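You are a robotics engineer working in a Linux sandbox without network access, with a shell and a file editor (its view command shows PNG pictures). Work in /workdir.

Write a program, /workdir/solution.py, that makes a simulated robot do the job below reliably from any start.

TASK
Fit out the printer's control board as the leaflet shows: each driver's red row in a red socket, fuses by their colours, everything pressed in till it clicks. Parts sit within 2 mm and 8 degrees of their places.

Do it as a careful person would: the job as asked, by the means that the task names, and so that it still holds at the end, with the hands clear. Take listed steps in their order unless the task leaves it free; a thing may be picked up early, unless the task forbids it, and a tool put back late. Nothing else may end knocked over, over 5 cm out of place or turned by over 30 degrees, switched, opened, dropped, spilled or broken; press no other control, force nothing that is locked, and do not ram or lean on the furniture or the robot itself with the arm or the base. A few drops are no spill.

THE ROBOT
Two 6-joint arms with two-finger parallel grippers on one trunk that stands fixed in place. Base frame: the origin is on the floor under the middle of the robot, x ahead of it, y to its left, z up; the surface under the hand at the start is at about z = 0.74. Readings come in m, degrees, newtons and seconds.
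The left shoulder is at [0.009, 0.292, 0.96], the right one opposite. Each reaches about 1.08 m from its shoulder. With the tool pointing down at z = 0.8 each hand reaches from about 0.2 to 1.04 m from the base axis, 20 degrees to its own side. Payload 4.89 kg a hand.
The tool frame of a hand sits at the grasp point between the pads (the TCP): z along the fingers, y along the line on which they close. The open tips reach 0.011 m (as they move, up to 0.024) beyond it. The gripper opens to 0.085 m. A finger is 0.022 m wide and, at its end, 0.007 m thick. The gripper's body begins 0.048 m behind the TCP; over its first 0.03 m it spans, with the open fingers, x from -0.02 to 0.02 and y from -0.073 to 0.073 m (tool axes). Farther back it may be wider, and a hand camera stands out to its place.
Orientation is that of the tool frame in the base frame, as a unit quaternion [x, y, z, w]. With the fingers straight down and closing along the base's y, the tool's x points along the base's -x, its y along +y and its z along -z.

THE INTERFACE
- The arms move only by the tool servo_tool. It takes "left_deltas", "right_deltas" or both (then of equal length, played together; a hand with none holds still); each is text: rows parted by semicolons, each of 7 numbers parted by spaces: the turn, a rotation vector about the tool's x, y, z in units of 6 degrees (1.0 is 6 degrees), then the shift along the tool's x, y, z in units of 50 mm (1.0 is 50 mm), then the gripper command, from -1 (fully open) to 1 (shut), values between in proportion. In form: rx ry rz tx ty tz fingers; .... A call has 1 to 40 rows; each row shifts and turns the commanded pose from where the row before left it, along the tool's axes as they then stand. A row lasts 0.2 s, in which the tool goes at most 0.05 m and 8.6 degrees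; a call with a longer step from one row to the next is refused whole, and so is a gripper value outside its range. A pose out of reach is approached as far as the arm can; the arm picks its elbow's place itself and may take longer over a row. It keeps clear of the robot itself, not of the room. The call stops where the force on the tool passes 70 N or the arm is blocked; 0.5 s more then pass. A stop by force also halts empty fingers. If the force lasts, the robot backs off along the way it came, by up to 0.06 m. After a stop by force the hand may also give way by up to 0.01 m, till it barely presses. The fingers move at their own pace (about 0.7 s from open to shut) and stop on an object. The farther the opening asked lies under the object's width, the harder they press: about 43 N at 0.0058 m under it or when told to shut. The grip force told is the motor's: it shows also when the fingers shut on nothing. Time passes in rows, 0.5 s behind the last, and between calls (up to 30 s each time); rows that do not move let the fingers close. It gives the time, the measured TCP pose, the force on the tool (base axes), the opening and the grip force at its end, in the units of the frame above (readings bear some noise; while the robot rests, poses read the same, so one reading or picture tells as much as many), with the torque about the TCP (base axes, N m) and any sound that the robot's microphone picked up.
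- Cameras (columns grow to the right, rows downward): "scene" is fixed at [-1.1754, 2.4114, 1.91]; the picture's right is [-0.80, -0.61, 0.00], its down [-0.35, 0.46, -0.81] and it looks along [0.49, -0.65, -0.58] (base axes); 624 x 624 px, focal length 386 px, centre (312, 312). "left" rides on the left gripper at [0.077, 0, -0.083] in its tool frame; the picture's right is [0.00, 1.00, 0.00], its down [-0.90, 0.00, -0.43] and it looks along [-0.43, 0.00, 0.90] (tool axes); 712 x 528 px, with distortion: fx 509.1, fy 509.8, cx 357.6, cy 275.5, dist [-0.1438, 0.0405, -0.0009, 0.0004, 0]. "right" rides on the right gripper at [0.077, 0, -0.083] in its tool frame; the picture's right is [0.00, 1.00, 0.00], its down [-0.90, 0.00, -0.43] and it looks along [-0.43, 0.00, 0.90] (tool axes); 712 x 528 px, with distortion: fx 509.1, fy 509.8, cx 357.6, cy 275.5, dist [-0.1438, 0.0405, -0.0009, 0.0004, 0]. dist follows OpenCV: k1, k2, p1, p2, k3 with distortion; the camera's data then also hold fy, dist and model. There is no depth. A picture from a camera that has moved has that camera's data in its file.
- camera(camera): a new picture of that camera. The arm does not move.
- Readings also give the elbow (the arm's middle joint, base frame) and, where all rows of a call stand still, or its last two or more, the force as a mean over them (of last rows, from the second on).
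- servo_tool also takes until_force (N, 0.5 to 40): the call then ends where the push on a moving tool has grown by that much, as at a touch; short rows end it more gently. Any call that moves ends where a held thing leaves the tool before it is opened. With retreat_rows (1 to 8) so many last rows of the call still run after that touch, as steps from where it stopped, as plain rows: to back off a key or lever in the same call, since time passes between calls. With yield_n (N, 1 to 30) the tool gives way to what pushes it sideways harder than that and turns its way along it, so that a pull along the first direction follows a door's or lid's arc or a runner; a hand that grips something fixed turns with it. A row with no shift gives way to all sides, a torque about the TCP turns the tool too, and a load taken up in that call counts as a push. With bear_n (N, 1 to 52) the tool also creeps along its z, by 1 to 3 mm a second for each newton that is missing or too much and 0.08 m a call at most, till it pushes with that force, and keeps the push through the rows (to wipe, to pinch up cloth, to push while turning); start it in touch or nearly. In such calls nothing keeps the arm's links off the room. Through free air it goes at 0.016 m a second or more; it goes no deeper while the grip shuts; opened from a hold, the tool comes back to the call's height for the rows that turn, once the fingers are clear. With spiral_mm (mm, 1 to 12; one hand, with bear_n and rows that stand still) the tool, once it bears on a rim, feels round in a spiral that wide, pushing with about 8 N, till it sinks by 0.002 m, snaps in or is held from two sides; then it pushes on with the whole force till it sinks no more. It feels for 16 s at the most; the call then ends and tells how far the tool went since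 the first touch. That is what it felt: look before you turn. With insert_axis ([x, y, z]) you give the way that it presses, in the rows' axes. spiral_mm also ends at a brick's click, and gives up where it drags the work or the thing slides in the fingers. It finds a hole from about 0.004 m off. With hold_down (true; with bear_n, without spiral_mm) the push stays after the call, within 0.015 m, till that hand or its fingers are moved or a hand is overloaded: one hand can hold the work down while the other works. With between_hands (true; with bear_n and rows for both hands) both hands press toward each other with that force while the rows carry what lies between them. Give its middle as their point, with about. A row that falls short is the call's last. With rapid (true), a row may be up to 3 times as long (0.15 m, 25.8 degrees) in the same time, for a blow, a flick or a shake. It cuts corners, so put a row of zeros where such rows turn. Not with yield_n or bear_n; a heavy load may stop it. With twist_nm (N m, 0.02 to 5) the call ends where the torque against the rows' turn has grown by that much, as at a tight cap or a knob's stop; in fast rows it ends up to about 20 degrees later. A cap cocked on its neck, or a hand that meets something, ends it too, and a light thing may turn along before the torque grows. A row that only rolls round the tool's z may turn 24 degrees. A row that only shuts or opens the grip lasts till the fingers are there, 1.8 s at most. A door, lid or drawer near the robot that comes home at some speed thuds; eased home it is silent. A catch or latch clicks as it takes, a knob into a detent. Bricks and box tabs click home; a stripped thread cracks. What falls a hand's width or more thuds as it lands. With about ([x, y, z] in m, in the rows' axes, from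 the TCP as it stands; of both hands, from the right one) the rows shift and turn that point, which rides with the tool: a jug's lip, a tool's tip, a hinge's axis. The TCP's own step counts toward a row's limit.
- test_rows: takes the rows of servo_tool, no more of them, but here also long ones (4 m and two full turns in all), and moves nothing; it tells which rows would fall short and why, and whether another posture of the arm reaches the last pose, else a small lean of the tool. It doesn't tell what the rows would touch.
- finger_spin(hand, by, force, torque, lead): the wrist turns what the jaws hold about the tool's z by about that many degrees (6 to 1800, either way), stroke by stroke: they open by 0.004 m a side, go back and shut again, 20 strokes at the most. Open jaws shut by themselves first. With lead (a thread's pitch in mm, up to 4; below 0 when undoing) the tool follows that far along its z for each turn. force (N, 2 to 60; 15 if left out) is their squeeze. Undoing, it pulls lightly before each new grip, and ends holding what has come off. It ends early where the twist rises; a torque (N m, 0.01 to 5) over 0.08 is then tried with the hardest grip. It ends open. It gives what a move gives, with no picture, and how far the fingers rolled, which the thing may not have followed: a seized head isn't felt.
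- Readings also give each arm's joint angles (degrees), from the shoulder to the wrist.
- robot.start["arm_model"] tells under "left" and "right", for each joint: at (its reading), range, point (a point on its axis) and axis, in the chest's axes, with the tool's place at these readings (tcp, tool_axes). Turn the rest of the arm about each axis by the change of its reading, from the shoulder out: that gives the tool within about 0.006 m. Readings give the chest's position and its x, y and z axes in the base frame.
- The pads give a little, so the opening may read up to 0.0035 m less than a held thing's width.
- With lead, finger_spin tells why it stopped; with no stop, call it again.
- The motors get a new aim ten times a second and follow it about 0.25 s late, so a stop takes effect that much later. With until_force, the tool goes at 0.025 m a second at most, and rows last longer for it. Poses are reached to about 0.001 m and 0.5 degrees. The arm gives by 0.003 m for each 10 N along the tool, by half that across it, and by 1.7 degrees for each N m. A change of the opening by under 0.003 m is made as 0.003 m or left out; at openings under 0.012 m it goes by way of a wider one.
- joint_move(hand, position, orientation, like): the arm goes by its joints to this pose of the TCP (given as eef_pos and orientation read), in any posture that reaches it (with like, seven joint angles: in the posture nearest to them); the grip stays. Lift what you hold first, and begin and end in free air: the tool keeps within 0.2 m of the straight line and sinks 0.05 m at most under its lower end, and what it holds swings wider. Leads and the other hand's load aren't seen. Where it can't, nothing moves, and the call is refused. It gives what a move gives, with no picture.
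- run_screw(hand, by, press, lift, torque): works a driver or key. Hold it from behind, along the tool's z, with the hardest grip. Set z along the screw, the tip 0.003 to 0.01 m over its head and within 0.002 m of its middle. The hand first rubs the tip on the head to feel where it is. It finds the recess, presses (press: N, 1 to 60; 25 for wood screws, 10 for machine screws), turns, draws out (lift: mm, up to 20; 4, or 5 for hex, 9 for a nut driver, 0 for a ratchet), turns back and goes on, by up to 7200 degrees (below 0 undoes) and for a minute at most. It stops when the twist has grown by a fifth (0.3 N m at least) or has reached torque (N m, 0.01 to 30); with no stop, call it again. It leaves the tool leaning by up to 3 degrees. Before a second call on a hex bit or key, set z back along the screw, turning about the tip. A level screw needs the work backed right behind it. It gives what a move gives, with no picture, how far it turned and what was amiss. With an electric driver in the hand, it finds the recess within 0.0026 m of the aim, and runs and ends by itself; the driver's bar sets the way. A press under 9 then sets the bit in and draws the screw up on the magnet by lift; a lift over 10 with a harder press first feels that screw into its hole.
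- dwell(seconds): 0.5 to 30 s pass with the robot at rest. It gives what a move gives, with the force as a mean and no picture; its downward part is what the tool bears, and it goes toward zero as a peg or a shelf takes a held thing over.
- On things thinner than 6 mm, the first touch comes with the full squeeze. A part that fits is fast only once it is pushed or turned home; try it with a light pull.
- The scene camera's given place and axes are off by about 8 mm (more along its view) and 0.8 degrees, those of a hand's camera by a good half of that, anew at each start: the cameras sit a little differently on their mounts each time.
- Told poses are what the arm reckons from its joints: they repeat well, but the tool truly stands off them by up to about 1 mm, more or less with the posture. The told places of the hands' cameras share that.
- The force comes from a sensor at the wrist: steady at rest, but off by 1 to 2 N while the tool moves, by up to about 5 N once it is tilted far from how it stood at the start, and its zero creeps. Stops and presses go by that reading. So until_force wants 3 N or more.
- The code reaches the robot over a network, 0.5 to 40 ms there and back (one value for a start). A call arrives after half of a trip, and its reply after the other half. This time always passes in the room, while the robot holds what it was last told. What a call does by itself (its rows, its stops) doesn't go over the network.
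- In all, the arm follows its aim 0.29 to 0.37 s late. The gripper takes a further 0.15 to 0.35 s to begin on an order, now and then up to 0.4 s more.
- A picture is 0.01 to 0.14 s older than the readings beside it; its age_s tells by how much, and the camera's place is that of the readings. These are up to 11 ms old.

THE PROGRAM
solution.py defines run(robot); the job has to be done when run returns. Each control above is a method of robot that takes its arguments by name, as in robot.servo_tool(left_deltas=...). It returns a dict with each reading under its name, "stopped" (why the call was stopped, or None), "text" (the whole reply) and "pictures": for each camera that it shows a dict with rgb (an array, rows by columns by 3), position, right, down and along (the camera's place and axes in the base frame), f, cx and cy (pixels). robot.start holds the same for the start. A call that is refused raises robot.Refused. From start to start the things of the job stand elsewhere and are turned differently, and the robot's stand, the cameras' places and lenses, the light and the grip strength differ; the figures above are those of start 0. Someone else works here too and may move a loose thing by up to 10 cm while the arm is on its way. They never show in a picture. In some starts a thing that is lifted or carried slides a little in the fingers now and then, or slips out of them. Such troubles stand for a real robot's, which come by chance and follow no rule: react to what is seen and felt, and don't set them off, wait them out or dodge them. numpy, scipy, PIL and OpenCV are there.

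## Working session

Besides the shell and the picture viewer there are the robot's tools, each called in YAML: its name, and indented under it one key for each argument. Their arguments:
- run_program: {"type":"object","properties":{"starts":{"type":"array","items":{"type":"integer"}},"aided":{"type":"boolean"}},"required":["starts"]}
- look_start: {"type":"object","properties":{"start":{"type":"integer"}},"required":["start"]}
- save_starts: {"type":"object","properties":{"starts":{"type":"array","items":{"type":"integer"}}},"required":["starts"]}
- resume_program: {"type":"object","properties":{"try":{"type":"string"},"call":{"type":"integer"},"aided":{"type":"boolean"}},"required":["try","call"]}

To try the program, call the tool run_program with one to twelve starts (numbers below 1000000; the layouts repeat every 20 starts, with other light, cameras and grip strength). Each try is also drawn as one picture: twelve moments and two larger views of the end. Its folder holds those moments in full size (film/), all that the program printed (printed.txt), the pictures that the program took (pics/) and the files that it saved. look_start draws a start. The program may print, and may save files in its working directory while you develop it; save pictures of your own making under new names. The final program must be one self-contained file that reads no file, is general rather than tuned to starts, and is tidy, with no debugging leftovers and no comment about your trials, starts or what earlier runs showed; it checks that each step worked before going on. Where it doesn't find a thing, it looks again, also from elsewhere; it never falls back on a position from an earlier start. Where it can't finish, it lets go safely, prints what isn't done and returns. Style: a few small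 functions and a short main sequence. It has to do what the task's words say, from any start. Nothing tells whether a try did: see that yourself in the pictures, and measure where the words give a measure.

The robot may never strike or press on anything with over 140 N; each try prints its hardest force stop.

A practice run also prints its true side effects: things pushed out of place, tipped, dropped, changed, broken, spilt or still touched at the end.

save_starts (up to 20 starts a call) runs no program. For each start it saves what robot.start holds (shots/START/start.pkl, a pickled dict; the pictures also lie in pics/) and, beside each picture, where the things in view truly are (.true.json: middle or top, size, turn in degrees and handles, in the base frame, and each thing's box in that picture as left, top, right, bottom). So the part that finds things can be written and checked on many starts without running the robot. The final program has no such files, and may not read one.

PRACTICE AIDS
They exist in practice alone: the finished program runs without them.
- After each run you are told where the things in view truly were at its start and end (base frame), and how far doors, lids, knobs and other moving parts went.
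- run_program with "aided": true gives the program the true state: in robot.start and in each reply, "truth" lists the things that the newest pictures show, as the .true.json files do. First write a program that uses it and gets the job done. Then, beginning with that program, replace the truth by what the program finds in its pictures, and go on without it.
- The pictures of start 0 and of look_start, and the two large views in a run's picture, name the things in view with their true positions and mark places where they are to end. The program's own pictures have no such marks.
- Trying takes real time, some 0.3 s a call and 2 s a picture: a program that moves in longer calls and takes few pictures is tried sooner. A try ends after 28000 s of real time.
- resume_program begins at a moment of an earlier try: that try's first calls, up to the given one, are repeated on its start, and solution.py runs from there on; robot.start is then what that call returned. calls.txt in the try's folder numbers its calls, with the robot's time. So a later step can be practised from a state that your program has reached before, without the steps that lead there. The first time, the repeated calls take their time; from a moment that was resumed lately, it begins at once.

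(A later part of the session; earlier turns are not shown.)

```bash
cd /workdir; cat src/30_vision.py src/35_table.py
```

```text
# ---------------------------------------------------------------- pictures

class View:
    """A hand camera's picture. The correction of the camera's mount is shared with its arm."""

    def __init__(self, picture, mount, lens, gap):
        self.mount, self.told = mount, told_pose(picture)
        self.tool = self.told @ inverse(lens)
        self.fingers = Thing(Shape(hand_at(self.tool, gap).shape.boxes[:8]), self.tool)
        self.matrix = np.array([[picture["f"], 0, picture["cx"]], [0, picture["fy"], picture["cy"]], [0, 0, 1]])
        self.dist = np.array(picture["dist"], float)
        rgb = cv2.GaussianBlur(picture["rgb"].astype(np.float32), (0, 0), 0.7)
        self.rgb = rgb / table_colour(rgb)
        self.tint = tints(self.rgb)
        self.bare = (self.tint == 0) & (self.rgb.min(2) > 0.84 * self.rgb.max(2))

    @property
    def camera(self):
        return self.told @ mount_correction(*self.mount)

    def project(self, points):
        local = apply(inverse(self.camera), points)
        a, b = np.moveaxis(np.clip(local[..., :2] / np.maximum(local[..., 2:], 1e-3), -1.5, 1.5), -1, 0)
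        k1, k2, p1, p2, k3 = self.dist
        r = a * a + b * b
        scale = 1 + r * (k1 + r * (k2 + r * k3))
        bent = np.stack([a * scale + 2 * p1 * a * b + p2 * (r + 2 * a * a),
                         b * scale + 2 * p2 * a * b + p1 * (r + 2 * b * b)], -1)
        return bent * self.matrix.diagonal()[:2] + self.matrix[:2, 2]

    def rays(self, pixels):
        flat = cv2.undistortPoints(np.reshape(pixels, (-1, 1, 2)).astype(float), self.matrix, self.dist)[:, 0]
        return unit(np.c_[flat, np.ones(len(flat))] @ self.camera[:3, :3].T)

    def on_level(self, pixel, z):
        origin, ray = self.camera[:3, 3], self.rays(pixel)[0]
        return origin + ray * (z - origin[2]) / min(ray[2], -0.05)

    def range(self, points):
        return np.linalg.norm(points - self.camera[:3, 3], axis=-1)

    def across(self, point, size):
        """How many pixels a length covers at that point."""
        return size * self.matrix[0, 0] / self.range(point)

    def inside(self, pixels, margin=0):
        return ((pixels >= margin) & (pixels <= np.array(self.tint.shape[::-1]) - 1 - margin)).all(-1)

    def cast(self, scene, rays):
        """Distance, material and face axis where the rays first meet the fingers or a thing of the scene."""
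        hits = np.array([thing.cast(self.camera[:3, 3], rays) for thing in (self.fingers, *scene)])
        depth, material, face = hits[hits[:, 0].argmin(0), :, np.arange(len(rays))].T
        return depth, material.astype(int), face

    def sees(self, points, scene, margin=0):
        depth = self.cast(scene, unit(points - self.camera[:3, 3]))[0]
        return self.inside(self.project(points), margin) & (depth > self.range(points) - 0.2 * MM)


def told_pose(picture):
    return pose(picture["position"], axes(picture["along"], np.array(picture["right"])))


@lru_cache(16)
def mount_correction(*step):
    return nudged(np.eye(4), np.array(step), np.zeros(3))


def table_colour(rgb):
    """The commonest colour among the picture's brighter, greyish pixels."""
    pixels = rgb[::4, ::4].reshape(-1, 3) + 1
    pixels = pixels[pixels.min(1) > 0.7 * pixels.max(1)]
    pixels = pixels[pixels.mean(1) > 0.55 * np.percentile(pixels.mean(1), 85)]
    return np.median(pixels, 0)


def tints(rgb):
    """Each pixel's index into TINTS."""
    hue, saturation, value = cv2.split(cv2.cvtColor(rgb, cv2.COLOR_RGB2HSV))
    coloured = (saturation > 0.3) & (saturation * value > 0.09)
    by_hue = np.array([2, 3, 4, 5, 6, 2])[np.digitize(hue, [15, 38, 75, 180, 290])]
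    return np.where(coloured, by_hue, value < 0.42).astype(np.uint8)


def sample(image, pixels, method=cv2.INTER_LINEAR):
    pixels = pixels.astype(np.float32)
    return cv2.remap(image, pixels[..., 0], pixels[..., 1], method, borderMode=cv2.BORDER_REPLICATE)


def find_edges(view, thing, reach, scene):
    """For the thing's visible edge points: the points, picture normals, best pixels nearby, contrasts."""
    own, directions = thing.shape.outline
    keep = view.sees(apply(thing.pose, own), [thing, *scene], reach + 2)
    if not keep.any():
        return np.zeros((0, 3)), np.zeros((0, 2)), np.zeros((0, 2)), np.zeros(0)
    own, points = own[keep], apply(thing.pose, own[keep])
    pixels = view.project(points)
    along = view.project(points + 0.1 * MM * directions[keep] @ thing.pose[:3, :3].T) - pixels
    normals = unit(along[:, ::-1] * (1, -1) + 1e-9)
    (_, behind, face), (_, ahead, other_face) = (view.cast([thing, *scene], view.rays(pixels + side * normals))
                                                 for side in (-1, 1))
    keep = (behind != ahead) | ((face != other_face) & (behind > 0))
    for side in (-4, 4):
        keep &= view.cast(scene, view.rays(pixels + side * normals))[0] > view.range(points) + 2 * MM
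    change = COLOURS[ahead] - COLOURS[behind]
    plain = np.linalg.norm(change, axis=1) < 0.2
    change = unit(np.where(plain[:, None], 1.0, change - 0.5 * change.mean(1, keepdims=True)))

    offsets = np.arange(-reach - 1, reach + 1.1, 0.5)
    profiles = sample(view.rgb, pixels[:, None] + offsets[:, None] * normals[:, None])
    slopes = np.einsum("nsc,nc->ns", profiles[:, 4:] - profiles[:, :-4], change)
    offset, contrast = peaks(np.where(plain[:, None], 0.6 * np.abs(slopes), slopes), offsets[2:-2])
    return own[keep], normals[keep], (pixels + offset[:, None] * normals)[keep], contrast[keep]


def peaks(curves, offsets):
    """Place and height of each curve's best peak, preferring those near offset 0."""
    rows, last = np.arange(len(curves)), len(offsets) - 2
    best = np.clip((curves * np.exp(-0.5 * (offsets / offsets[-1]) ** 2)).argmax(1), 1, last)
    best = np.clip(best + curves[rows[:, None], best[:, None] + (-1, 0, 1)].argmax(1) - 1, 1, last)
    before, peak, after = (curves[rows, best + k] for k in (-1, 0, 1))
    between = np.clip(0.5 * (after - before) / np.maximum(2 * peak - before - after, 1e-6), -1, 1)
    return offsets[best] + between * (offsets[1] - offsets[0]), np.maximum(peak, 0) * (peak >= np.maximum(before, after))


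def solve(views, edges, thing, start, freedom, tolerance, frame=np.eye(3), calibrate=None):
    """The thing, moved to lay its edge points on their pixels to within about tolerance pixels.

    freedom is how far it is likely to be turned about the frame's x, y, z (degrees) and shifted along
    them (mm) from the start. With calibrate, a function that gives further misses, the camera's mount
    is corrected too.
    """
    mount = views[0].mount
    scales = np.r_[np.radians(freedom[:3]), np.multiply(freedom[3:], MM), np.repeat([np.radians(1), 5 * MM], 3)]
    weights = np.clip(np.concatenate([found[3] for found in edges]) / 0.25, 0, 0.5)

    def place(values):
        step = values * scales[:len(values)]
        if calibrate:
            mount[:] = step[6:]
        return nudged(start.pose, np.r_[frame @ step[:3], frame @ step[3:6]], start.middle)

    def misses(values):
        T = place(values)
        errors = np.concatenate([((view.project(apply(T, points)) - pixels) * normals).sum(1)
                                 for view, (points, normals, pixels, _) in zip(views, edges)]) / tolerance
        return np.r_[weights * np.sign(errors) * np.sqrt(np.log1p(errors ** 2)), values, calibrate() if calibrate else []]

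    so_far = step_to(thing.pose, start.pose, start.middle).reshape(2, 3) @ frame
    so_far = (np.r_[so_far.ravel(), mount] / scales)[:12 if calibrate else 6]
    found = least_squares(lambda change: misses(so_far + change), 0 * so_far, method="lm", ftol=1e-4, max_nfev=200)
    return thing.at(place(so_far + found.x))


def fit(views, start, freedom, scene=(), reaches=(8, 5, 3, 2), frame=np.eye(3)):
    """The thing, moved till its edges lie on the pictures' edges, searching ever fewer pixels away."""
    thing = start
    for reach in reaches:
        edges = [find_edges(view, thing, reach, scene) for view in views]
        thing = solve(views, edges, thing, start, freedom, reach / 4, frame)
    return thing


def edge_support(views, thing, scene=()):
    """From 0 to 1: how clearly the pictures show the thing's edges where they ought to be."""
    support = [np.zeros(10)]
    for view in views:
        points, _, pixels, contrast = find_edges(view, thing, 2, scene)
        misses = np.linalg.norm(view.project(apply(thing.pose, points)) - pixels, axis=1)
        support.append(np.clip(contrast / 0.1, 0, 1) * np.exp(-0.5 * misses ** 2))
    return np.concatenate(support).mean()


def pixel_grid(view, point, radius, cell, scene):
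    """Rays through a square grid around the point, and there each material's log odds against the scene."""
    steps = np.arange(-radius, radius + 1) * cell
    pixels = np.stack(np.meshgrid(steps, steps), -1) + view.project(point)
    rays = view.rays(pixels)
    depth, background, _ = (values.reshape(pixels.shape[:2]) for values in view.cast(scene, rays))
    shown = np.array([sample(view.tint, pixels + cell * np.array(spot), cv2.INTER_NEAREST)
                      for spot in product((-0.25, 0.25), repeat=2)])
    evidence = (LOG_ODDS[:, shown] - LOG_ODDS[background, shown]).mean(1)
    return rays.reshape(*depth.shape, 3), np.float32(evidence * (view.inside(pixels) & (depth > view.range(point))))


def colour_support(views, thing, scene=()):
    """How well the thing explains the colours: log odds summed over its area in square mm, mean of the views."""
    total = 0.0
    for view in views:
        cell = thing.shape.radius / 24
        rays, evidence = pixel_grid(view, thing.middle, 24, view.across(thing.middle, cell), scene)
        material = thing.cast(view.camera[:3, 3], rays.reshape(-1, 3))[1].astype(int)
        hit = np.flatnonzero(material)
        total += evidence.reshape(len(evidence), -1)[material[hit], hit].sum() * (cell / MM) ** 2
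    return total / len(views)


def search(view, shape, rests, spot, step, scene=()):
    """The shape in each rest and turn about the vertical where it best fits the colours near the spot, best first.

    The rests are poses on the floor; the spot is a point near the shape's middle.
    """
    size, guesses, pixel = max(16, int(shape.radius / (4 * MM))), [], view.project(spot)
    slack, cell = size * 2 // 3, view.across(spot, shape.radius) / size
    rays, evidence = pixel_grid(view, spot, size + slack, cell, scene)
    rays = rays[slack:-slack, slack:-slack]
    for rest, yaw in product(rests, range(0, 360, step)):
        thing = Thing(shape, pose(rotation=turn(Z, yaw)) @ rest)
        thing = thing.at(shifted(thing.pose, view.on_level(pixel, thing.middle[2]) - thing.middle))
        material = thing.cast(view.camera[:3, 3], rays.reshape(-1, 3))[1].reshape(rays.shape[:2])
        scores = sum(cv2.matchTemplate(evidence[m], np.float32(material == m), cv2.TM_CCORR) for m in set(shape.material))
        _, score, _, offset = cv2.minMaxLoc(scores)
        best = view.on_level(pixel + (np.array(offset) - slack) * cell, thing.middle[2])
        guesses.append((score, thing.at(shifted(thing.pose, best - thing.middle))))
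    return [thing for _, thing in sorted(guesses, key=lambda guess: -guess[0])]


def spots(view, part, level):
    """The middles, on that level, of the picture's patches that have the part's tint and about its size."""
    mask = cv2.morphologyEx(np.uint8(view.tint == TINTS.index(part.tint)), cv2.MORPH_CLOSE, np.ones((3, 3)))
    _, _, stats, centres = cv2.connectedComponentsWithStats(cv2.morphologyEx(mask, cv2.MORPH_OPEN, np.ones((3, 3))))
    found = [(area, view.on_level(centre, level)) for area, centre in zip(stats[1:, 4], centres[1:])]
    return [spot for area, spot in found if 0.22 < area / view.across(spot, MM) ** 2 / part.patch < 3.5]


def distinct(guesses, count):
    """The first few guesses that are turned differently."""
    kept = []
    for guess in guesses:
        if len(kept) < count and all(swivel(guess.pose, other.pose) > 30 for other in kept):
            kept.append(guess)
    return kept


def find_board(view, shape):
    """The board as one picture shows it, or None."""
    green = cv2.blur(np.float32(view.tint == TINTS.index("green")), (121, 121))
    spot = view.on_level(cv2.minMaxLoc(green)[3], TABLE_Z + BOARD_HEIGHT / 2)
    guesses = search(view, shape, [pose((TABLE_Z + BOARD_HEIGHT) * Z)], spot, 4)
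    boards = [fit([view], guess, (0.3, 0.3, 5, 8, 8, 8), reaches=(16, 12, 8, 5, 3, 2)) for guess in distinct(guesses, 2)]
    board = max(boards, key=lambda board: edge_support([view], board))
    note("board", board.middle * 1e3, bearing(board.pose[:3, 0]), np.array([(edge_support([view], b), colour_support([view], b)) for b in boards]).ravel())  # DBG
    return board if edge_support([view], board) > 0.45 and colour_support([view], board) > 3000 else None


def levelled(board):
    """The board standing squarely on the table."""
    return board.at(pose([*board.pose[:2, 3], TABLE_Z + BOARD_HEIGHT], axes(Z, board.pose[:3, 0])))


def between_fingers(view):
    """The point midway between the fingertips as the picture shows it, in the camera's frame."""
    tips, bare = Thing(Shape(view.fingers.shape.boxes[::4]), view.tool), copy(view)
    bare.fingers = tips.at(shifted(view.tool, Z))
    seen = fit([bare], tips, (0.1, 0.1, 0.5, 1.5, 2, 1.5), reaches=(14, 10, 6, 3, 2), frame=view.tool[:3, :3])
    note("fingers", (seen.middle - tips.middle) @ view.tool[:3, :3] * 1e3, edge_support([bare], seen))  # DBG
    return apply(inverse(view.camera), seen.middle)


def agree(sightings):
    """The one board that all (view, board) sightings show, once the camera's mount is corrected.

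    The last round also makes the fingers appear in the middle of the hand.
    """
    views = [view for view, _ in sightings]
    start = board = levelled(sightings[-1][1])
    edges, freedom = [find_edges(view, seen, 2, ()) for view, seen in sightings], (0.05, 0.05, 3, 5, 5, 0.01)
    for tolerance in (20, 4, 1):
        board = solve(views, edges, board, start, freedom, tolerance, calibrate=list)
    middle = np.median([between_fingers(view) for view in views], axis=0)
    board = solve(views, edges, board, start, freedom, 0.5,
                  calibrate=lambda: [apply(inverse(views[0].tool) @ views[0].camera, middle)[1] / (0.01 * MM)])
    note("calibrated", board.middle * 1e3, bearing(board.pose[:3, 0]), np.degrees(views[0].mount[:3]), views[0].mount[3:] * 1e3, np.array([edge_support([v], board) for v in views]))  # DBG
    return board
# ---------------------------------------------------------------- the table

class Table:
    """The table top. Its frame lies on the front edge, with x pointing away from the robot.

    The leaflet leans back from about BACK behind the edge, and clutter is taken to be TALL.
    """
    BACK, TALL, CELL = 0.41, 0.065, 2 * MM

    def __init__(self, views, board):
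        centre, steps = np.r_[board.middle[:2], TABLE_Z], np.arange(-0.5, 0.5, 4 * MM)
        cells = plane(steps, steps)
        pale = np.sign(mosaic(views, centre + cells, [board], lambda view: view.bare - 0.5))
        edges = []
        for yaw in bearing(centre) + np.arange(-50, 50, 0.5):
            profile = np.histogram(cells @ heading(yaw), steps[steps < 0], weights=pale)[0]
            rise = np.correlate(profile, np.repeat([-1, 1], 4))
            edges.append((rise.max(), yaw, steps[rise.argmax() + 4]))
        _, self.yaw, offset = max(edges)
        self.pose = pose(centre + offset * heading(self.yaw), turn(Z, self.yaw))
        front = apply(inverse(self.pose), centre + cells[pale > 0])
        self.ends = np.percentile(front[np.abs(front[:, 0] - 0.03) < 0.02, 1], [0.5, 99.5])
        self.back = max(self.BACK, apply(inverse(self.pose), board.corners)[:, 0].max())
        self.cells = apply(self.pose, plane(np.arange(0, self.back, self.CELL), np.arange(-0.5, 0.5, self.CELL)))
        self.free = np.ones(self.cells.shape[:2])

    def holds(self, point):
        depth, side, _ = apply(inverse(self.pose), point)
        return 0 < depth < self.back and abs(side) < 0.5

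    def map_clutter(self, views, scene):
        """Note the large coloured patches that no known thing accounts for."""
        coloured = np.uint8(mosaic(views, self.cells, scene, lambda view: view.tint > 1) > 0.6)
        clutter = cv2.morphologyEx(coloured, cv2.MORPH_OPEN, np.ones((7, 7)))
        self.free = np.minimum(cv2.distanceTransform(1 - clutter, cv2.DIST_L2, 3) * self.CELL, 1)

    def overhang(self, points):
        """How far each point is out over the floor. Beyond its ends the table may have neighbours."""
        depth, side, _ = apply(inverse(self.pose), points).T
        return np.minimum(-depth, np.minimum(side - self.ends[0], self.ends[1] - side) - 0.015)

    def clearance(self, points):
        """How far the points keep from the table, its neighbours and the leaflet."""
        depth, _, height = apply(inverse(self.pose), points).T
        return np.minimum(np.maximum(height, self.overhang(points) - 5 * MM), self.back + 0.45 * height - depth).min()

    def from_clutter(self, points):
        """Each point's level distance from the nearest clutter."""
        depth, side, _ = apply(inverse(self.pose), points).T
        index = np.clip(np.c_[depth, side + 0.5] // self.CELL, 0, np.array(self.free.shape) - 1).astype(int)
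        return self.free[tuple(index.T)] + np.maximum(-depth, 0)

    def cluttered(self, points):
        return (self.from_clutter(points)[points[:, 2] < TABLE_Z + self.TALL] < 0.012).any()


def plane(xs, ys):
    return np.stack(np.broadcast_arrays(xs[:, None], ys, 0.0), -1)


def mosaic(views, cells, scene, image):
    """The mean of image(view) at each cell over the views that see it, and 0 where none does."""
    seen = np.array([view.sees(cells.reshape(-1, 3), scene).reshape(cells.shape[:2]) for view in views])
    values = [sample(np.float32(image(view)), view.project(cells)) for view in views]
    return (seen * values).sum(0) / np.maximum(seen.sum(0), 1)


def find_rack(views, table, scene):
    """The fuse rack, known by its three dark holders in a row, or None."""
    def darkness(view):
        grey = view.rgb.mean(2)
        return np.minimum(1 - grey / cv2.morphologyEx(grey, cv2.MORPH_CLOSE, np.ones((25, 25))), 0.5)

    dark = np.float32(mosaic(views, table.cells + 0.01 * Z, scene, darkness))
    steps, guesses = np.arange(-45, 46) * table.CELL, []
    for yaw in range(0, 180, 3):
        across, along, _ = np.moveaxis(plane(steps, steps) @ turn(Z, yaw) / MM, -1, 0)
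        stripes = [(np.abs(across) < 5) * np.select([np.abs(along - y) < 13, np.abs(along - y) < 26], [1.0, -1.0])
                   for y in RACK_Y]
        scores = sum(np.sqrt(np.maximum(cv2.filter2D(dark, -1, stripe, borderType=cv2.BORDER_CONSTANT), 0))
                     for stripe in stripes)
        _, score, _, (column, row) = cv2.minMaxLoc(scores)
        guesses.append((score, Thing(RACK, pose(table.cells[row, column], turn(Z, table.yaw + yaw)))))
    racks = [fit(views, guess, (0.01, 0.01, 2, 2, 2, 0.01), scene, (4, 3, 2))
             for guess in distinct([guess for _, guess in sorted(guesses, key=lambda guess: -guess[0])], 4)]
    rack = max(racks, key=lambda rack: edge_support(views, rack, scene))
    note("rack", show(rack), np.array([edge_support(views, r, scene) for r in racks]), np.sort([g[0] for g in guesses])[::-4][:5])  # DBG
    return rack if edge_support(views, rack, scene) > 0.25 else None


def likeness(views, thing, scene):
    """How well the thing explains the pictures: 1 or more for the right part at the right pose."""
    return edge_support(views, thing, scene) + 0.15 * min(colour_support(views, thing, scene) / thing.shape.area, 4.5)


def recognise(views, part, spot, scene, freedom, floor=TABLE_Z):
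    """(likeness, thing) for the part's pose near the spot that explains the views best."""
    found, rests = [(0, None)], [shifted(rest, floor * Z) for rest in part.rests]
    for guess in distinct(search(views[0], part, rests, spot, 4 if part is FAN_MOUNT else 15, scene), 8):
        if colour_support(views[:1], guess, scene) > 0.5 * part.area:
            thing = fit(views, guess, freedom, scene, (5, 3, 2))
            found.append((likeness(views, thing, scene), thing))
    return max(found, key=lambda pair: pair[0])


def find_parts(views, table, scene):
    """All loose parts that the pictures show."""
    found = []
    for part, view in product(PARTS, views):
        for spot in spots(view, part, TABLE_Z + 7 * MM):
            known = [thing for score, thing in found if score > 1]
            if table.holds(spot) and view.sees(spot[None], scene, 12)[0] and all(
                    thing.clearance(spot[None], 1) > 4 * MM for thing in known):
                found.append(recognise([view], part, spot, scene, (1, 1, 10, 2, 2, 0.5)))
    things = []
    for score, thing in sorted(found, key=lambda pair: -pair[0]):
        if score > 0.75 and all(other.clearance(thing.middle[None], 1) > 4 * MM for other in things):
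            things.append(thing)
            note("part", score, show(thing))  # DBG
    return things
```

```bash
cd /workdir; cat src/40_arm.py src/50_bench.py src/60_plan.py
```

```text
# ---------------------------------------------------------------- the arm

class Arm:
    """One arm with its gripper and camera. held is the part in the fingers, in the tool's frame."""
    GIVE = 0.5 * MM
    BALL = unit([way for way in product((-1, 0, 1), repeat=3) if any(way)])

    def __init__(self, robot, side):
        self.robot, self.side = robot, side
        self.mount, self.clicks, self.held = np.zeros(6), 0, None
        self.read(robot.start)
        self.aim, self.opening = self.tool, self.gap
        self.lens = inverse(self.tool) @ told_pose(robot.start["pictures"][side])
        model = robot.start["arm_model"][side]
        points, sideways = np.array(model["point"]), np.array(model["axis"][1])
        self.base = points[0] + robot.start["chest position"]
        self.upper, self.fore = (np.linalg.norm(np.cross(points[k] - points[j], sideways)) for j, k in ((1, 3), (3, 4)))
        self.offset = (points[5] - points[0]) @ sideways
        self.hand = (model["tcp"] - points[5]) @ model["tool_axes"][2]
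        self.wrist = (points[6] - points[5]) @ model["axis"][5] * -np.sign(self.offset)
        self.limits = np.array(model["range"])[[0, 1, 3, 4, 5, 6]]

    def read(self, reply):
        self.reply = reply
        self.clicks += any(sound in str(reply.get("heard")) for sound in ("snap", "click"))
        self.tool = pose(reply[f"{self.side}_eef_pos"], Rotation.from_quat(reply[f"{self.side}_orientation"]).as_matrix())
        self.gap, self.force = reply[f"{self.side}_finger_gap"], np.array(reply[f"{self.side}_force"])

    def posture(self, T):
        """Joint angles for a tool pose (elbow up), the places of the wrist's housings, and the reach to spare."""
        along = T[:3, 2]
        centre = T[:3, 3] - self.hand * along - self.base
        swing = bearing(centre) - np.degrees(np.arcsin(np.clip(self.offset / np.hypot(*centre[:2]), -1, 1)))
        ahead, sideways = heading(swing), heading(swing + 90)
        link = unit(np.cross(along, sideways))
        wrist = centre - self.wrist * link - self.offset * sideways
        length = np.linalg.norm(wrist)
        cosine = (length ** 2 - self.upper ** 2 - self.fore ** 2) / (2 * self.upper * self.fore)
        elbow = np.arccos(np.clip(cosine, -1, 1))
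        shoulder = (np.arctan2(wrist @ ahead, wrist[2])
                    - np.arctan2(self.fore * np.sin(elbow), self.upper + self.fore * np.cos(elbow)))
        joints = np.degrees([np.radians(swing), shoulder, elbow, shoulder + elbow + np.arctan2(link[2], link @ ahead),
                             np.arccos(along @ sideways), np.arctan2(-link @ T[:3, 1], -link @ T[:3, 0])])
        forearm = np.sin(shoulder + elbow) * ahead + np.cos(shoulder + elbow) * Z
        housings = [wrist + 0.04 * forearm, wrist - 0.08 * self.offset * sideways, wrist + self.offset * sideways, centre]
        return joints, self.base + housings, self.upper + self.fore - length

    def bulk(self, T):
        """Points on balls that enclose the forearm's end and the wrist."""
        return (self.posture(T)[1][:, None] + 0.05 * self.BALL).reshape(-1, 3)

    def reaches(self, T, spare=4 * MM):
        joints, _, left = self.posture(T)
        within = (joints > self.limits[:, 0] + (5, 5, -2, 5, 5, 3)) & (joints < self.limits[:, 1] - (5, 5, 15, 5, 5, 3))
        return left > spare and within.all() and 22 < joints[4] < 158

    def between(self, A, B, step):
        """Poses after A up to B on a straight line, rolling the way that the last joint can."""
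        rolls = [self.posture(T)[0][5] for T in (A, B)]
        count = int(max(distance(A, B) / step, swivel(A, B) / 7.5, abs(rolls[1] - rolls[0]) / 19)) + 1
        while True:
            poses = []
            for t in np.arange(1, count + 1) / count:
                along = unit((1 - t) * A[:3, 2] + t * B[:3, 2])
                T = pose((1 - t) * A[:3, 3] + t * B[:3, 3], axes(along, np.cross(along, [0.3, 0.5, 0.8])))
                roll = self.posture(T)[0][5] - (1 - t) * rolls[0] - t * rolls[1]
                poses.append(T @ pose(rotation=turn(Z, roll)))
            if max(map(swivel, [A] + poses, poses)) < 8.3:
                return poses
            count = int(count * 1.15) + 1

    def play(self, poses, **options):
        """Lead the tool through closely spaced poses. Tells whether it got to the end."""
        for first in range(0, len(poses), 40):
            rows = []
            for T in poses[first:first + 40]:
                T = shifted(T, (T - self.aim)[:3, 3].round(4) - (T - self.aim)[:3, 3])
                step, self.aim = inverse(self.aim) @ T, T
                rows.append([*Rotation.from_matrix(step[:3, :3]).as_rotvec(degrees=True) / 6, *step[:3, 3] / 0.05,
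                             np.clip(1 - self.opening / 0.0425, -1, 1)])
            text = "; ".join(" ".join(f"{value:.5f}" for value in row) for row in rows)
            self.read(self.robot.servo_tool(**{f"{self.side}_deltas": text}, **options))
            if self.reply["stopped"]:
                self.aim = self.abreast(self.aim)
            if distance(self.aim, self.tool) > 2 * MM or swivel(self.aim, self.tool) > 1:
                self.aim = self.tool
            self.check_grip()
            if self.reply["stopped"]:
                return False
        return True

    def abreast(self, T):
        """The pose, at the tool's height."""
        return shifted(T, (self.tool - T)[2, 3] * Z)

    def check_grip(self):
        if self.held and (self.gap < 2 * MM or "left the tool" in str(self.reply["stopped"])):
            self.held = None
            raise Trouble("it is not in the fingers")

    def move(self, target, step=0.03, **options):
        return self.play(self.between(self.aim, target, step), **options)

    def bear(self, force):
        """Push straight down with that force. The aim is left as far below the tool as the arm gives."""
        aim = self.aim
        self.play([aim] * 4, bear_n=force, insert_axis=[-float(value) for value in aim[2, :3]])
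        self.aim = shifted(self.abreast(aim), -self.GIVE * force * Z)

    def jaws(self, opening):
        self.opening = opening
        self.play([self.aim])
        self.wait()

    def wait(self, seconds=0.5):
        self.read(self.robot.dwell(seconds=seconds))
        self.check_grip()

    def look(self):
        self.wait()
        return View(self.robot.camera(camera=self.side)["pictures"][self.side], self.mount, self.lens, self.gap)


# ---------------------------------------------------------------- the bench

DOWN = axes(-Z, -X)


def righted(T, most=30):
    """The pose with the tool tilted by no more than that many degrees."""
    excess = angle(T[:3, 2], -Z) - most
    return pose(T[:3, 3], turn(np.cross(Z, T[:3, 2]), excess) @ T[:3, :3]) if excess > 0 else T


class Bench:
    """The working arm, and what it knows of the table and the things on it."""

    def __init__(self, arm, board=None):
        self.arm, self.board = arm, board
        self.table = self.rack = self.way_back = None
        self.loose, self.failures = [], []

    def scene(self, without=None):
        return [thing for thing in (self.board, self.rack, *self.loose) if thing and thing is not without]

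    def lift(self, points, floor):
        """How far the points must rise to be above the floor. Out beyond the table's edge they may be lower."""
        overhang = np.maximum(self.table.overhang(points) - 0.01, 0) if self.table else 0
        return max((floor - 4 * overhang - points[:, 2]).max(), 0)

    def raised(self, T):
        """The pose, lifted if need be till the hand passes over everything. A part is carried no higher than it must."""
        points, floor = np.r_[hand_at(T, 0.03).corners, self.arm.bulk(T)], SAFE_Z
        if self.arm.held:
            points = np.r_[points, apply(T, self.arm.held.corners)]
            outside = np.abs(apply(inverse(self.board.pose), points)[:, :2]) - BOARD.size[:2] / 2
            apart = np.minimum(np.linalg.norm(np.maximum(outside, 0), axis=1), self.table.from_clutter(points))
            floor = np.clip(SAFE_Z + 0.06 - apart, LOW_Z, SAFE_Z)
        return shifted(T, self.lift(points, floor) * Z)

    def travel(self, T):
        """Go up, and across to above the pose. A tilted hand is righted on the spot, so that it can stay low."""
        arm = self.arm
        start, end = arm.aim, T
        centre = (start[:3, 3] + end[:3, 3]) / 2 - arm.base
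        home = pose([*(arm.base + 0.7 * heading(bearing(centre)))[:2], SAFE_Z + 0.04], turn(Z, bearing(centre)) @ DOWN)
        for via in ([righted(start), righted(end)], [], [home]):
            stops = [self.raised(P) for P in (start, *via, end)]
            path = [self.raised(P) for A, B in zip(stops, stops[1:]) for P in arm.between(A, B, 0.018 if arm.held else 0.028)]
            if all(arm.reaches(P, 0) for P in path):
                break
        path = [P for A, B in zip(stops[:1] + path, path) for P in ([B] if distance(A, B) < 0.045 else arm.between(A, B, 0.03))]
        if not arm.play(arm.between(start, stops[0], 0.015) + path):
            raise Trouble(f"the way was blocked: {arm.reply['stopped']}")

    def look_from(self, target, options):
        """A view from the cheapest of the (cost, pose) options that the hand can take, if possible a clear one."""
        arm, around = self.arm, target + 0.012 * np.array([X, -X, Y, -Y])

        def hidden(T):
            eye = apply(T, arm.lens[:3, 3])
            return target[2] < TABLE_Z + 0.03 and self.board.cast(eye, unit(around - eye))[1].any()

        for _, T in sorted(options, key=lambda option: option[0] + 100 * hidden(option[1])):
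            if arm.reaches(T, 0.01) and (not self.table or self.table.clearance(hand_at(T, 0.085).corners) > 0.01):
                arm.opening = 0.085
                self.travel(T)
                return arm.look()
        raise Trouble("there is no view of the place")

    def look_at(self, target, away, earlier=()):
        """A view of the target from about that far away: from above, or else unlike the earlier views."""
        arm, options = self.arm, []
        for yaw, pitch in product(range(0, 360, 15), range(-20, 51, 10)):
            R = turn(Z, yaw) @ turn(Y, pitch) @ DOWN
            line = R @ arm.lens[:3, :3] @ unit([0, -0.1, 1])
            T = pose(target - away * line - R @ arm.lens[:3, 3], R)
            T = shifted(T, line * distance(T, self.raised(T)) / line[2])
            news = [2 * min(angle(line, target - view.camera[:3, 3]), 35) + 0.4 * min(swivel(T, view.tool), 90)
                    for view in earlier]
            options.append((angle(line, -Z) + 0.15 * swivel(T, arm.aim) - min(news, default=0), T))
        return self.look_from(target, options)

    def look_twice(self, target, away):
        """A view from above and one from beside it. The hand does not turn between them, so the arm errs alike."""
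        first, T = self.look_at(target, away), self.arm.aim
        return [first, self.look_from(target, [(0, shifted(T, side * away * T[:3, 1])) for side in (-0.45, 0.45)])]

    def look_around(self, target, away, count):
        views = []
        while len(views) < count:
            views.append(self.look_at(target, away, views))
        return views


def choose_arm(robot):
    """Look for the board with both hands. The nearer arm is to work, and the other makes room."""
    arms = [Arm(robot, side) for side in ("left", "right")]
    ahead = (arms[0].tool + arms[1].tool)[:3, 3] / 2 + 0.28 * X
    for aside, arm in product((0, -0.3, 0.3), arms):
        place = arm.aim[:3, 3]
        arm.move(pose(place, turn(Z, bearing(ahead + aside * Y - place)) @ turn(Y, -20) @ DOWN))
        if board := find_board(arm.look(), BOARD):
            worker, idle = sorted(arms, key=lambda arm: np.linalg.norm(arm.base - board.middle))
            outward = 25 * np.sign(idle.base[1])
            idle.move(pose(idle.base + 0.45 * heading(outward) + 0.16 * Z, turn(Z, outward) @ DOWN))
            return Bench(worker, board)
    raise Trouble("the board is not to be seen")


def calibrate(bench):
    """Correct the camera's mount so that four views from different sides agree about the board."""
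    tried, sightings = [], []
    while len(sightings) < 4:
        if len(tried) == 12:
            raise Trouble("the board does not show clearly")
        tried.append(bench.look_at(bench.board.pose[:3, 3], 0.25, tried))
        if board := find_board(tried[-1], bench.board.shape):
            sightings = [(view, seen) for view, seen in sightings if distance(seen.pose, board.pose) < 0.025]
            sightings.append((tried[-1], board))
            bench.board = board
    bench.board = agree(sightings)


def survey(bench, aside=0.0):
    """Map the table, and find the rack and the loose parts."""
    places = [(0.1, 0.27), (0.1, 0), (0.1, -0.27), (0.31, -0.27), (0.31, 0), (0.31, 0.27)]
    views = [bench.look_at(apply(bench.table.pose, np.array([depth, side + aside, 0])), 0.33) for depth, side in places]
    bench.table, bench.rack = Table(views, bench.board), None
    bench.loose = find_parts(views, bench.table, [bench.board])
    bench.rack = find_rack(views, bench.table, bench.scene())
    bench.table.map_clutter(views, bench.scene())
    keep("scene", *bench.scene(), table=vars(bench.table))  # DBG


def find_table(bench):
    """Look along the robot's side of the board for the table's front edge."""
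    centre = np.r_[bench.board.middle[:2], TABLE_Z]
    ahead, left = heading(bearing(centre)), heading(bearing(centre) + 90)
    views = [bench.look_at(centre - 0.2 * ahead + side * left, 0.36) for side in (0.15, -0.15)]
    bench.table = Table(views, bench.board)


def locate_board(bench):
    """Find the board anew: it may have been moved."""
    for away, aside in ((0.3, 0), (0.42, 0), (0.42, 0.15), (0.42, -0.15)):
        view = bench.look_at(bench.board.middle + aside * bench.table.pose[:3, 1], away)
        if board := find_board(view, bench.board.shape):
            bench.board = levelled(board)
            bench.board = fit(bench.look_twice(board.pose[:3, 3], 0.25), bench.board, (0.05, 0.05, 2, 3, 3, 0.3))
            return
    raise Trouble("the board is not to be seen")


# ---------------------------------------------------------------- planning

@dataclass
class Carry:
    """One way to carry a part: the tool's pose in the part's frame, the width held, and where the part goes."""
    cost: float
    grip: np.ndarray = None
    width: float = 0.0
    goal: Thing = None

    @property
    def opening(self):
        return max(self.width + 7 * MM, 13 * MM)


def handles(thing, goal, seating):
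    """(cost, closing axis, centre, width, lowest) for the holds that suit both poses, in the part's frame."""
    part, up = thing.shape, goal.pose[2, :3]
    found = [(0.5 * rank + 3 * closing[2], closing, height * MM * Z, width * MM, lowest)
             for rank, (closing, height, width, lowest) in enumerate(part.handles) if not seating or lowest is not None]
    if not seating and angle(up, thing.pose[2, :3]) < 10:
        for degrees in (15, 30, 45, 60, 75, 105, 120, 135, 150, 165):
            closing = turn(up, degrees) @ unit(np.cross(up, np.eye(3)[np.abs(up).argmin()]))
            low, high = np.sort(part.corners @ closing)[[0, -1]]
            found.append((8, closing, part.middle + closing * ((low + high) / 2 - part.middle @ closing), high - low, None))
    return [handle for handle in found if max(abs(handle[1] @ up), abs(handle[1] @ thing.pose[2, :3])) < 0.45]


def grips(thing, goal, seating):
    """The carries, cheapest first, whose fingertips keep off what the part rests on now and at the goal."""
    ups, found = [thing.pose[2, :3], goal.pose[2, :3]], []
    for base_cost, closing, centre, width, lowest in handles(thing, goal, seating):
        floors = [(up, (thing.shape.corners @ up).min() + 1.2 * MM) for up in ups]
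        floors += [] if lowest is None else [(Z, lowest * MM)]
        tips = np.array(list(product((-0.011, 0.011), (-width / 2 - 0.011, width / 2 + 0.011), (0,))))
        for degrees in range(-24, 25, 3) if seating else range(-78, 79, 3):
            along = turn(closing, degrees) @ unit(closing * (closing @ ups[1]) - ups[1])
            tilt = angle(along, -ups[0])
            if tilt > 79:
                continue
            frame, tip = axes(along, np.cross(closing, along)), centre + 7 * MM * along
            for up, level in floors * 4:
                away = up - closing * (closing @ up)
                tip = tip + away / (away @ up) * max(level - ((tip + tips @ frame.T) @ up).min(), 0)
            x, _, z = (centre - tip) @ frame / MM
            on_pad = min(11 - abs(x), -z, 5)
            cost = base_cost + (tilt / 45) ** 2 + (degrees / (14 if seating else 45)) ** 2 + 0.4 * (5 - on_pad)
            grip = pose(tip - fingertip(width) * along, frame)
            if on_pad > 0.3:
                found += [Carry(cost, grip @ pose(rotation=turn(Z, roll)), width, goal) for roll in (0, 180)]
    return sorted(found, key=lambda carry: carry.cost)


def hindrance(bench, tool, gap, scene):
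    """A cost for having the hand there: infinite if it cannot be, 0 with plenty of room."""
    arm, hand = bench.arm, hand_at(tool, gap)
    if not (arm.reaches(tool) and arm.reaches(bench.raised(tool), 0)):
        return np.inf
    bulk = arm.bulk(tool)
    points = np.r_[hand.points, bulk]
    if bench.table.clearance(points) < 0.7 * MM or hand.room(scene, MM) < 0.7 * MM or bench.board.clearance(bulk, 0.01) < 0.01:
        return np.inf
    tight = 1 - hand.at(shifted(tool, 4 * MM * Z)).room(scene, 5 * MM) / (5 * MM)
    failed = sum(distance(tool, T) < 0.015 and swivel(tool, T) < 25 for T in bench.failures)
    return (6 * tight ** 2 + 6 * bench.table.cluttered(points) + 2 * (not arm.reaches(tool, 15 * MM))
            + 100 * bench.lift(points, TABLE_Z) + 5 * failed)


def best_carry(bench, thing, goal, scene, seating=False, limit=np.inf):
    """The cheapest carry of the thing to the goal that costs less than the limit."""
    best = Carry(limit)
    for carry in grips(thing, goal, seating):
        if carry.cost >= best.cost:
            break
        for end in (thing, goal):
            if carry.cost < best.cost:
                tool = end.pose @ carry.grip
                carry.cost += hindrance(bench, tool, carry.opening, scene)
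            if carry.cost < best.cost and any(hand_at(shifted(tool, up * MM * Z), carry.opening).room([end], MM) < 0.7 * MM
                                              for up in (0, 5, 10)):
                carry.cost = np.inf
        best = min(best, carry, key=lambda carry: carry.cost)
    return best if best.goal else Carry(np.inf)


def find_station(bench, scene):
    """A pose on the table near its edge, with free room around, where the hand can come in nearly level."""
    table, options, best = bench.table, [], (np.inf, None)
    level = pose((-0.016, 0, 0.02), turn(Y, -77) @ DOWN)
    for side, yaw, depth in product(np.arange(*table.ends, 0.015), range(-30, 31, 10), (68, 60, 52)):
        station = table.pose @ pose((depth * MM, side, 0), turn(Z, yaw))
        room = min(thing.clearance(station[None, :3, 3], 0.07) for thing in scene)
        if room > 0.025 and bench.arm.reaches(station @ level, 0.01):
            options.append((40 * (0.07 - room) + abs(yaw) / 30 + 2 * abs(side) + (68 - depth) / 10, station))
    for cost, station in sorted(options, key=lambda option: option[0]):
        if cost < best[0]:
            cost += max(hindrance(bench, shifted(station @ level, slack * table.pose[:3, 0]), 0.03, scene) for slack in (0, 2 * MM))
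            best = min(best, (cost, station), key=lambda option: option[0])
    if best[1] is None:
        raise Trouble("there is no free place near the table's edge")
    return best[1]


def seated(board, seat):
    """The seat's part in each way that it may sit on the board."""
    return [Thing(seat.part, board.pose @ pose(np.array(seat.place) * MM, turn(Z, yaw)))
            for yaw in ((0,) if seat.part.keyed else (0, 180))]


def plan(bench, thing, seat, regrasp=5):
    """The next carry on the cheapest way to the seat, by way of up to two stops, and whether it is the last."""
    scene = bench.scene(thing)

    def onward(start, ends, limit=np.inf):
        best = Carry(limit)
        for rest_of_way, end in sorted(ends, key=lambda pair: pair[0]):
            carry = best_carry(bench, start, end, scene, rest_of_way == 0, best.cost - rest_of_way)
            carry.cost += rest_of_way
            best = min(best, carry, key=lambda carry: carry.cost)
        return best if best.goal else Carry(np.inf)

    ends = seats = [(0, goal) for goal in seated(bench.board, seat)]
    best = onward(thing, seats)
    if best.cost > 2 * regrasp and thing.shape is not FAN_MOUNT:
        station = find_station(bench, scene)
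        stops = [thing.at(station @ pose(rotation=turn(Z, yaw)) @ rest)
                 for rest in thing.shape.rests for yaw in range(0, 360, 90)]
        for _ in range(2):
            ends = [(onward(stop, ends, best.cost - regrasp).cost + regrasp, stop) for stop in stops]
            ends = [(cost, stop) for cost, stop in ends if cost < best.cost]
            best = min(best, onward(thing, ends, best.cost), key=lambda carry: carry.cost)
    if not best.goal:
        raise Trouble("there is no way to take hold of it")
    return best, any(best.goal is goal for _, goal in seats)
```

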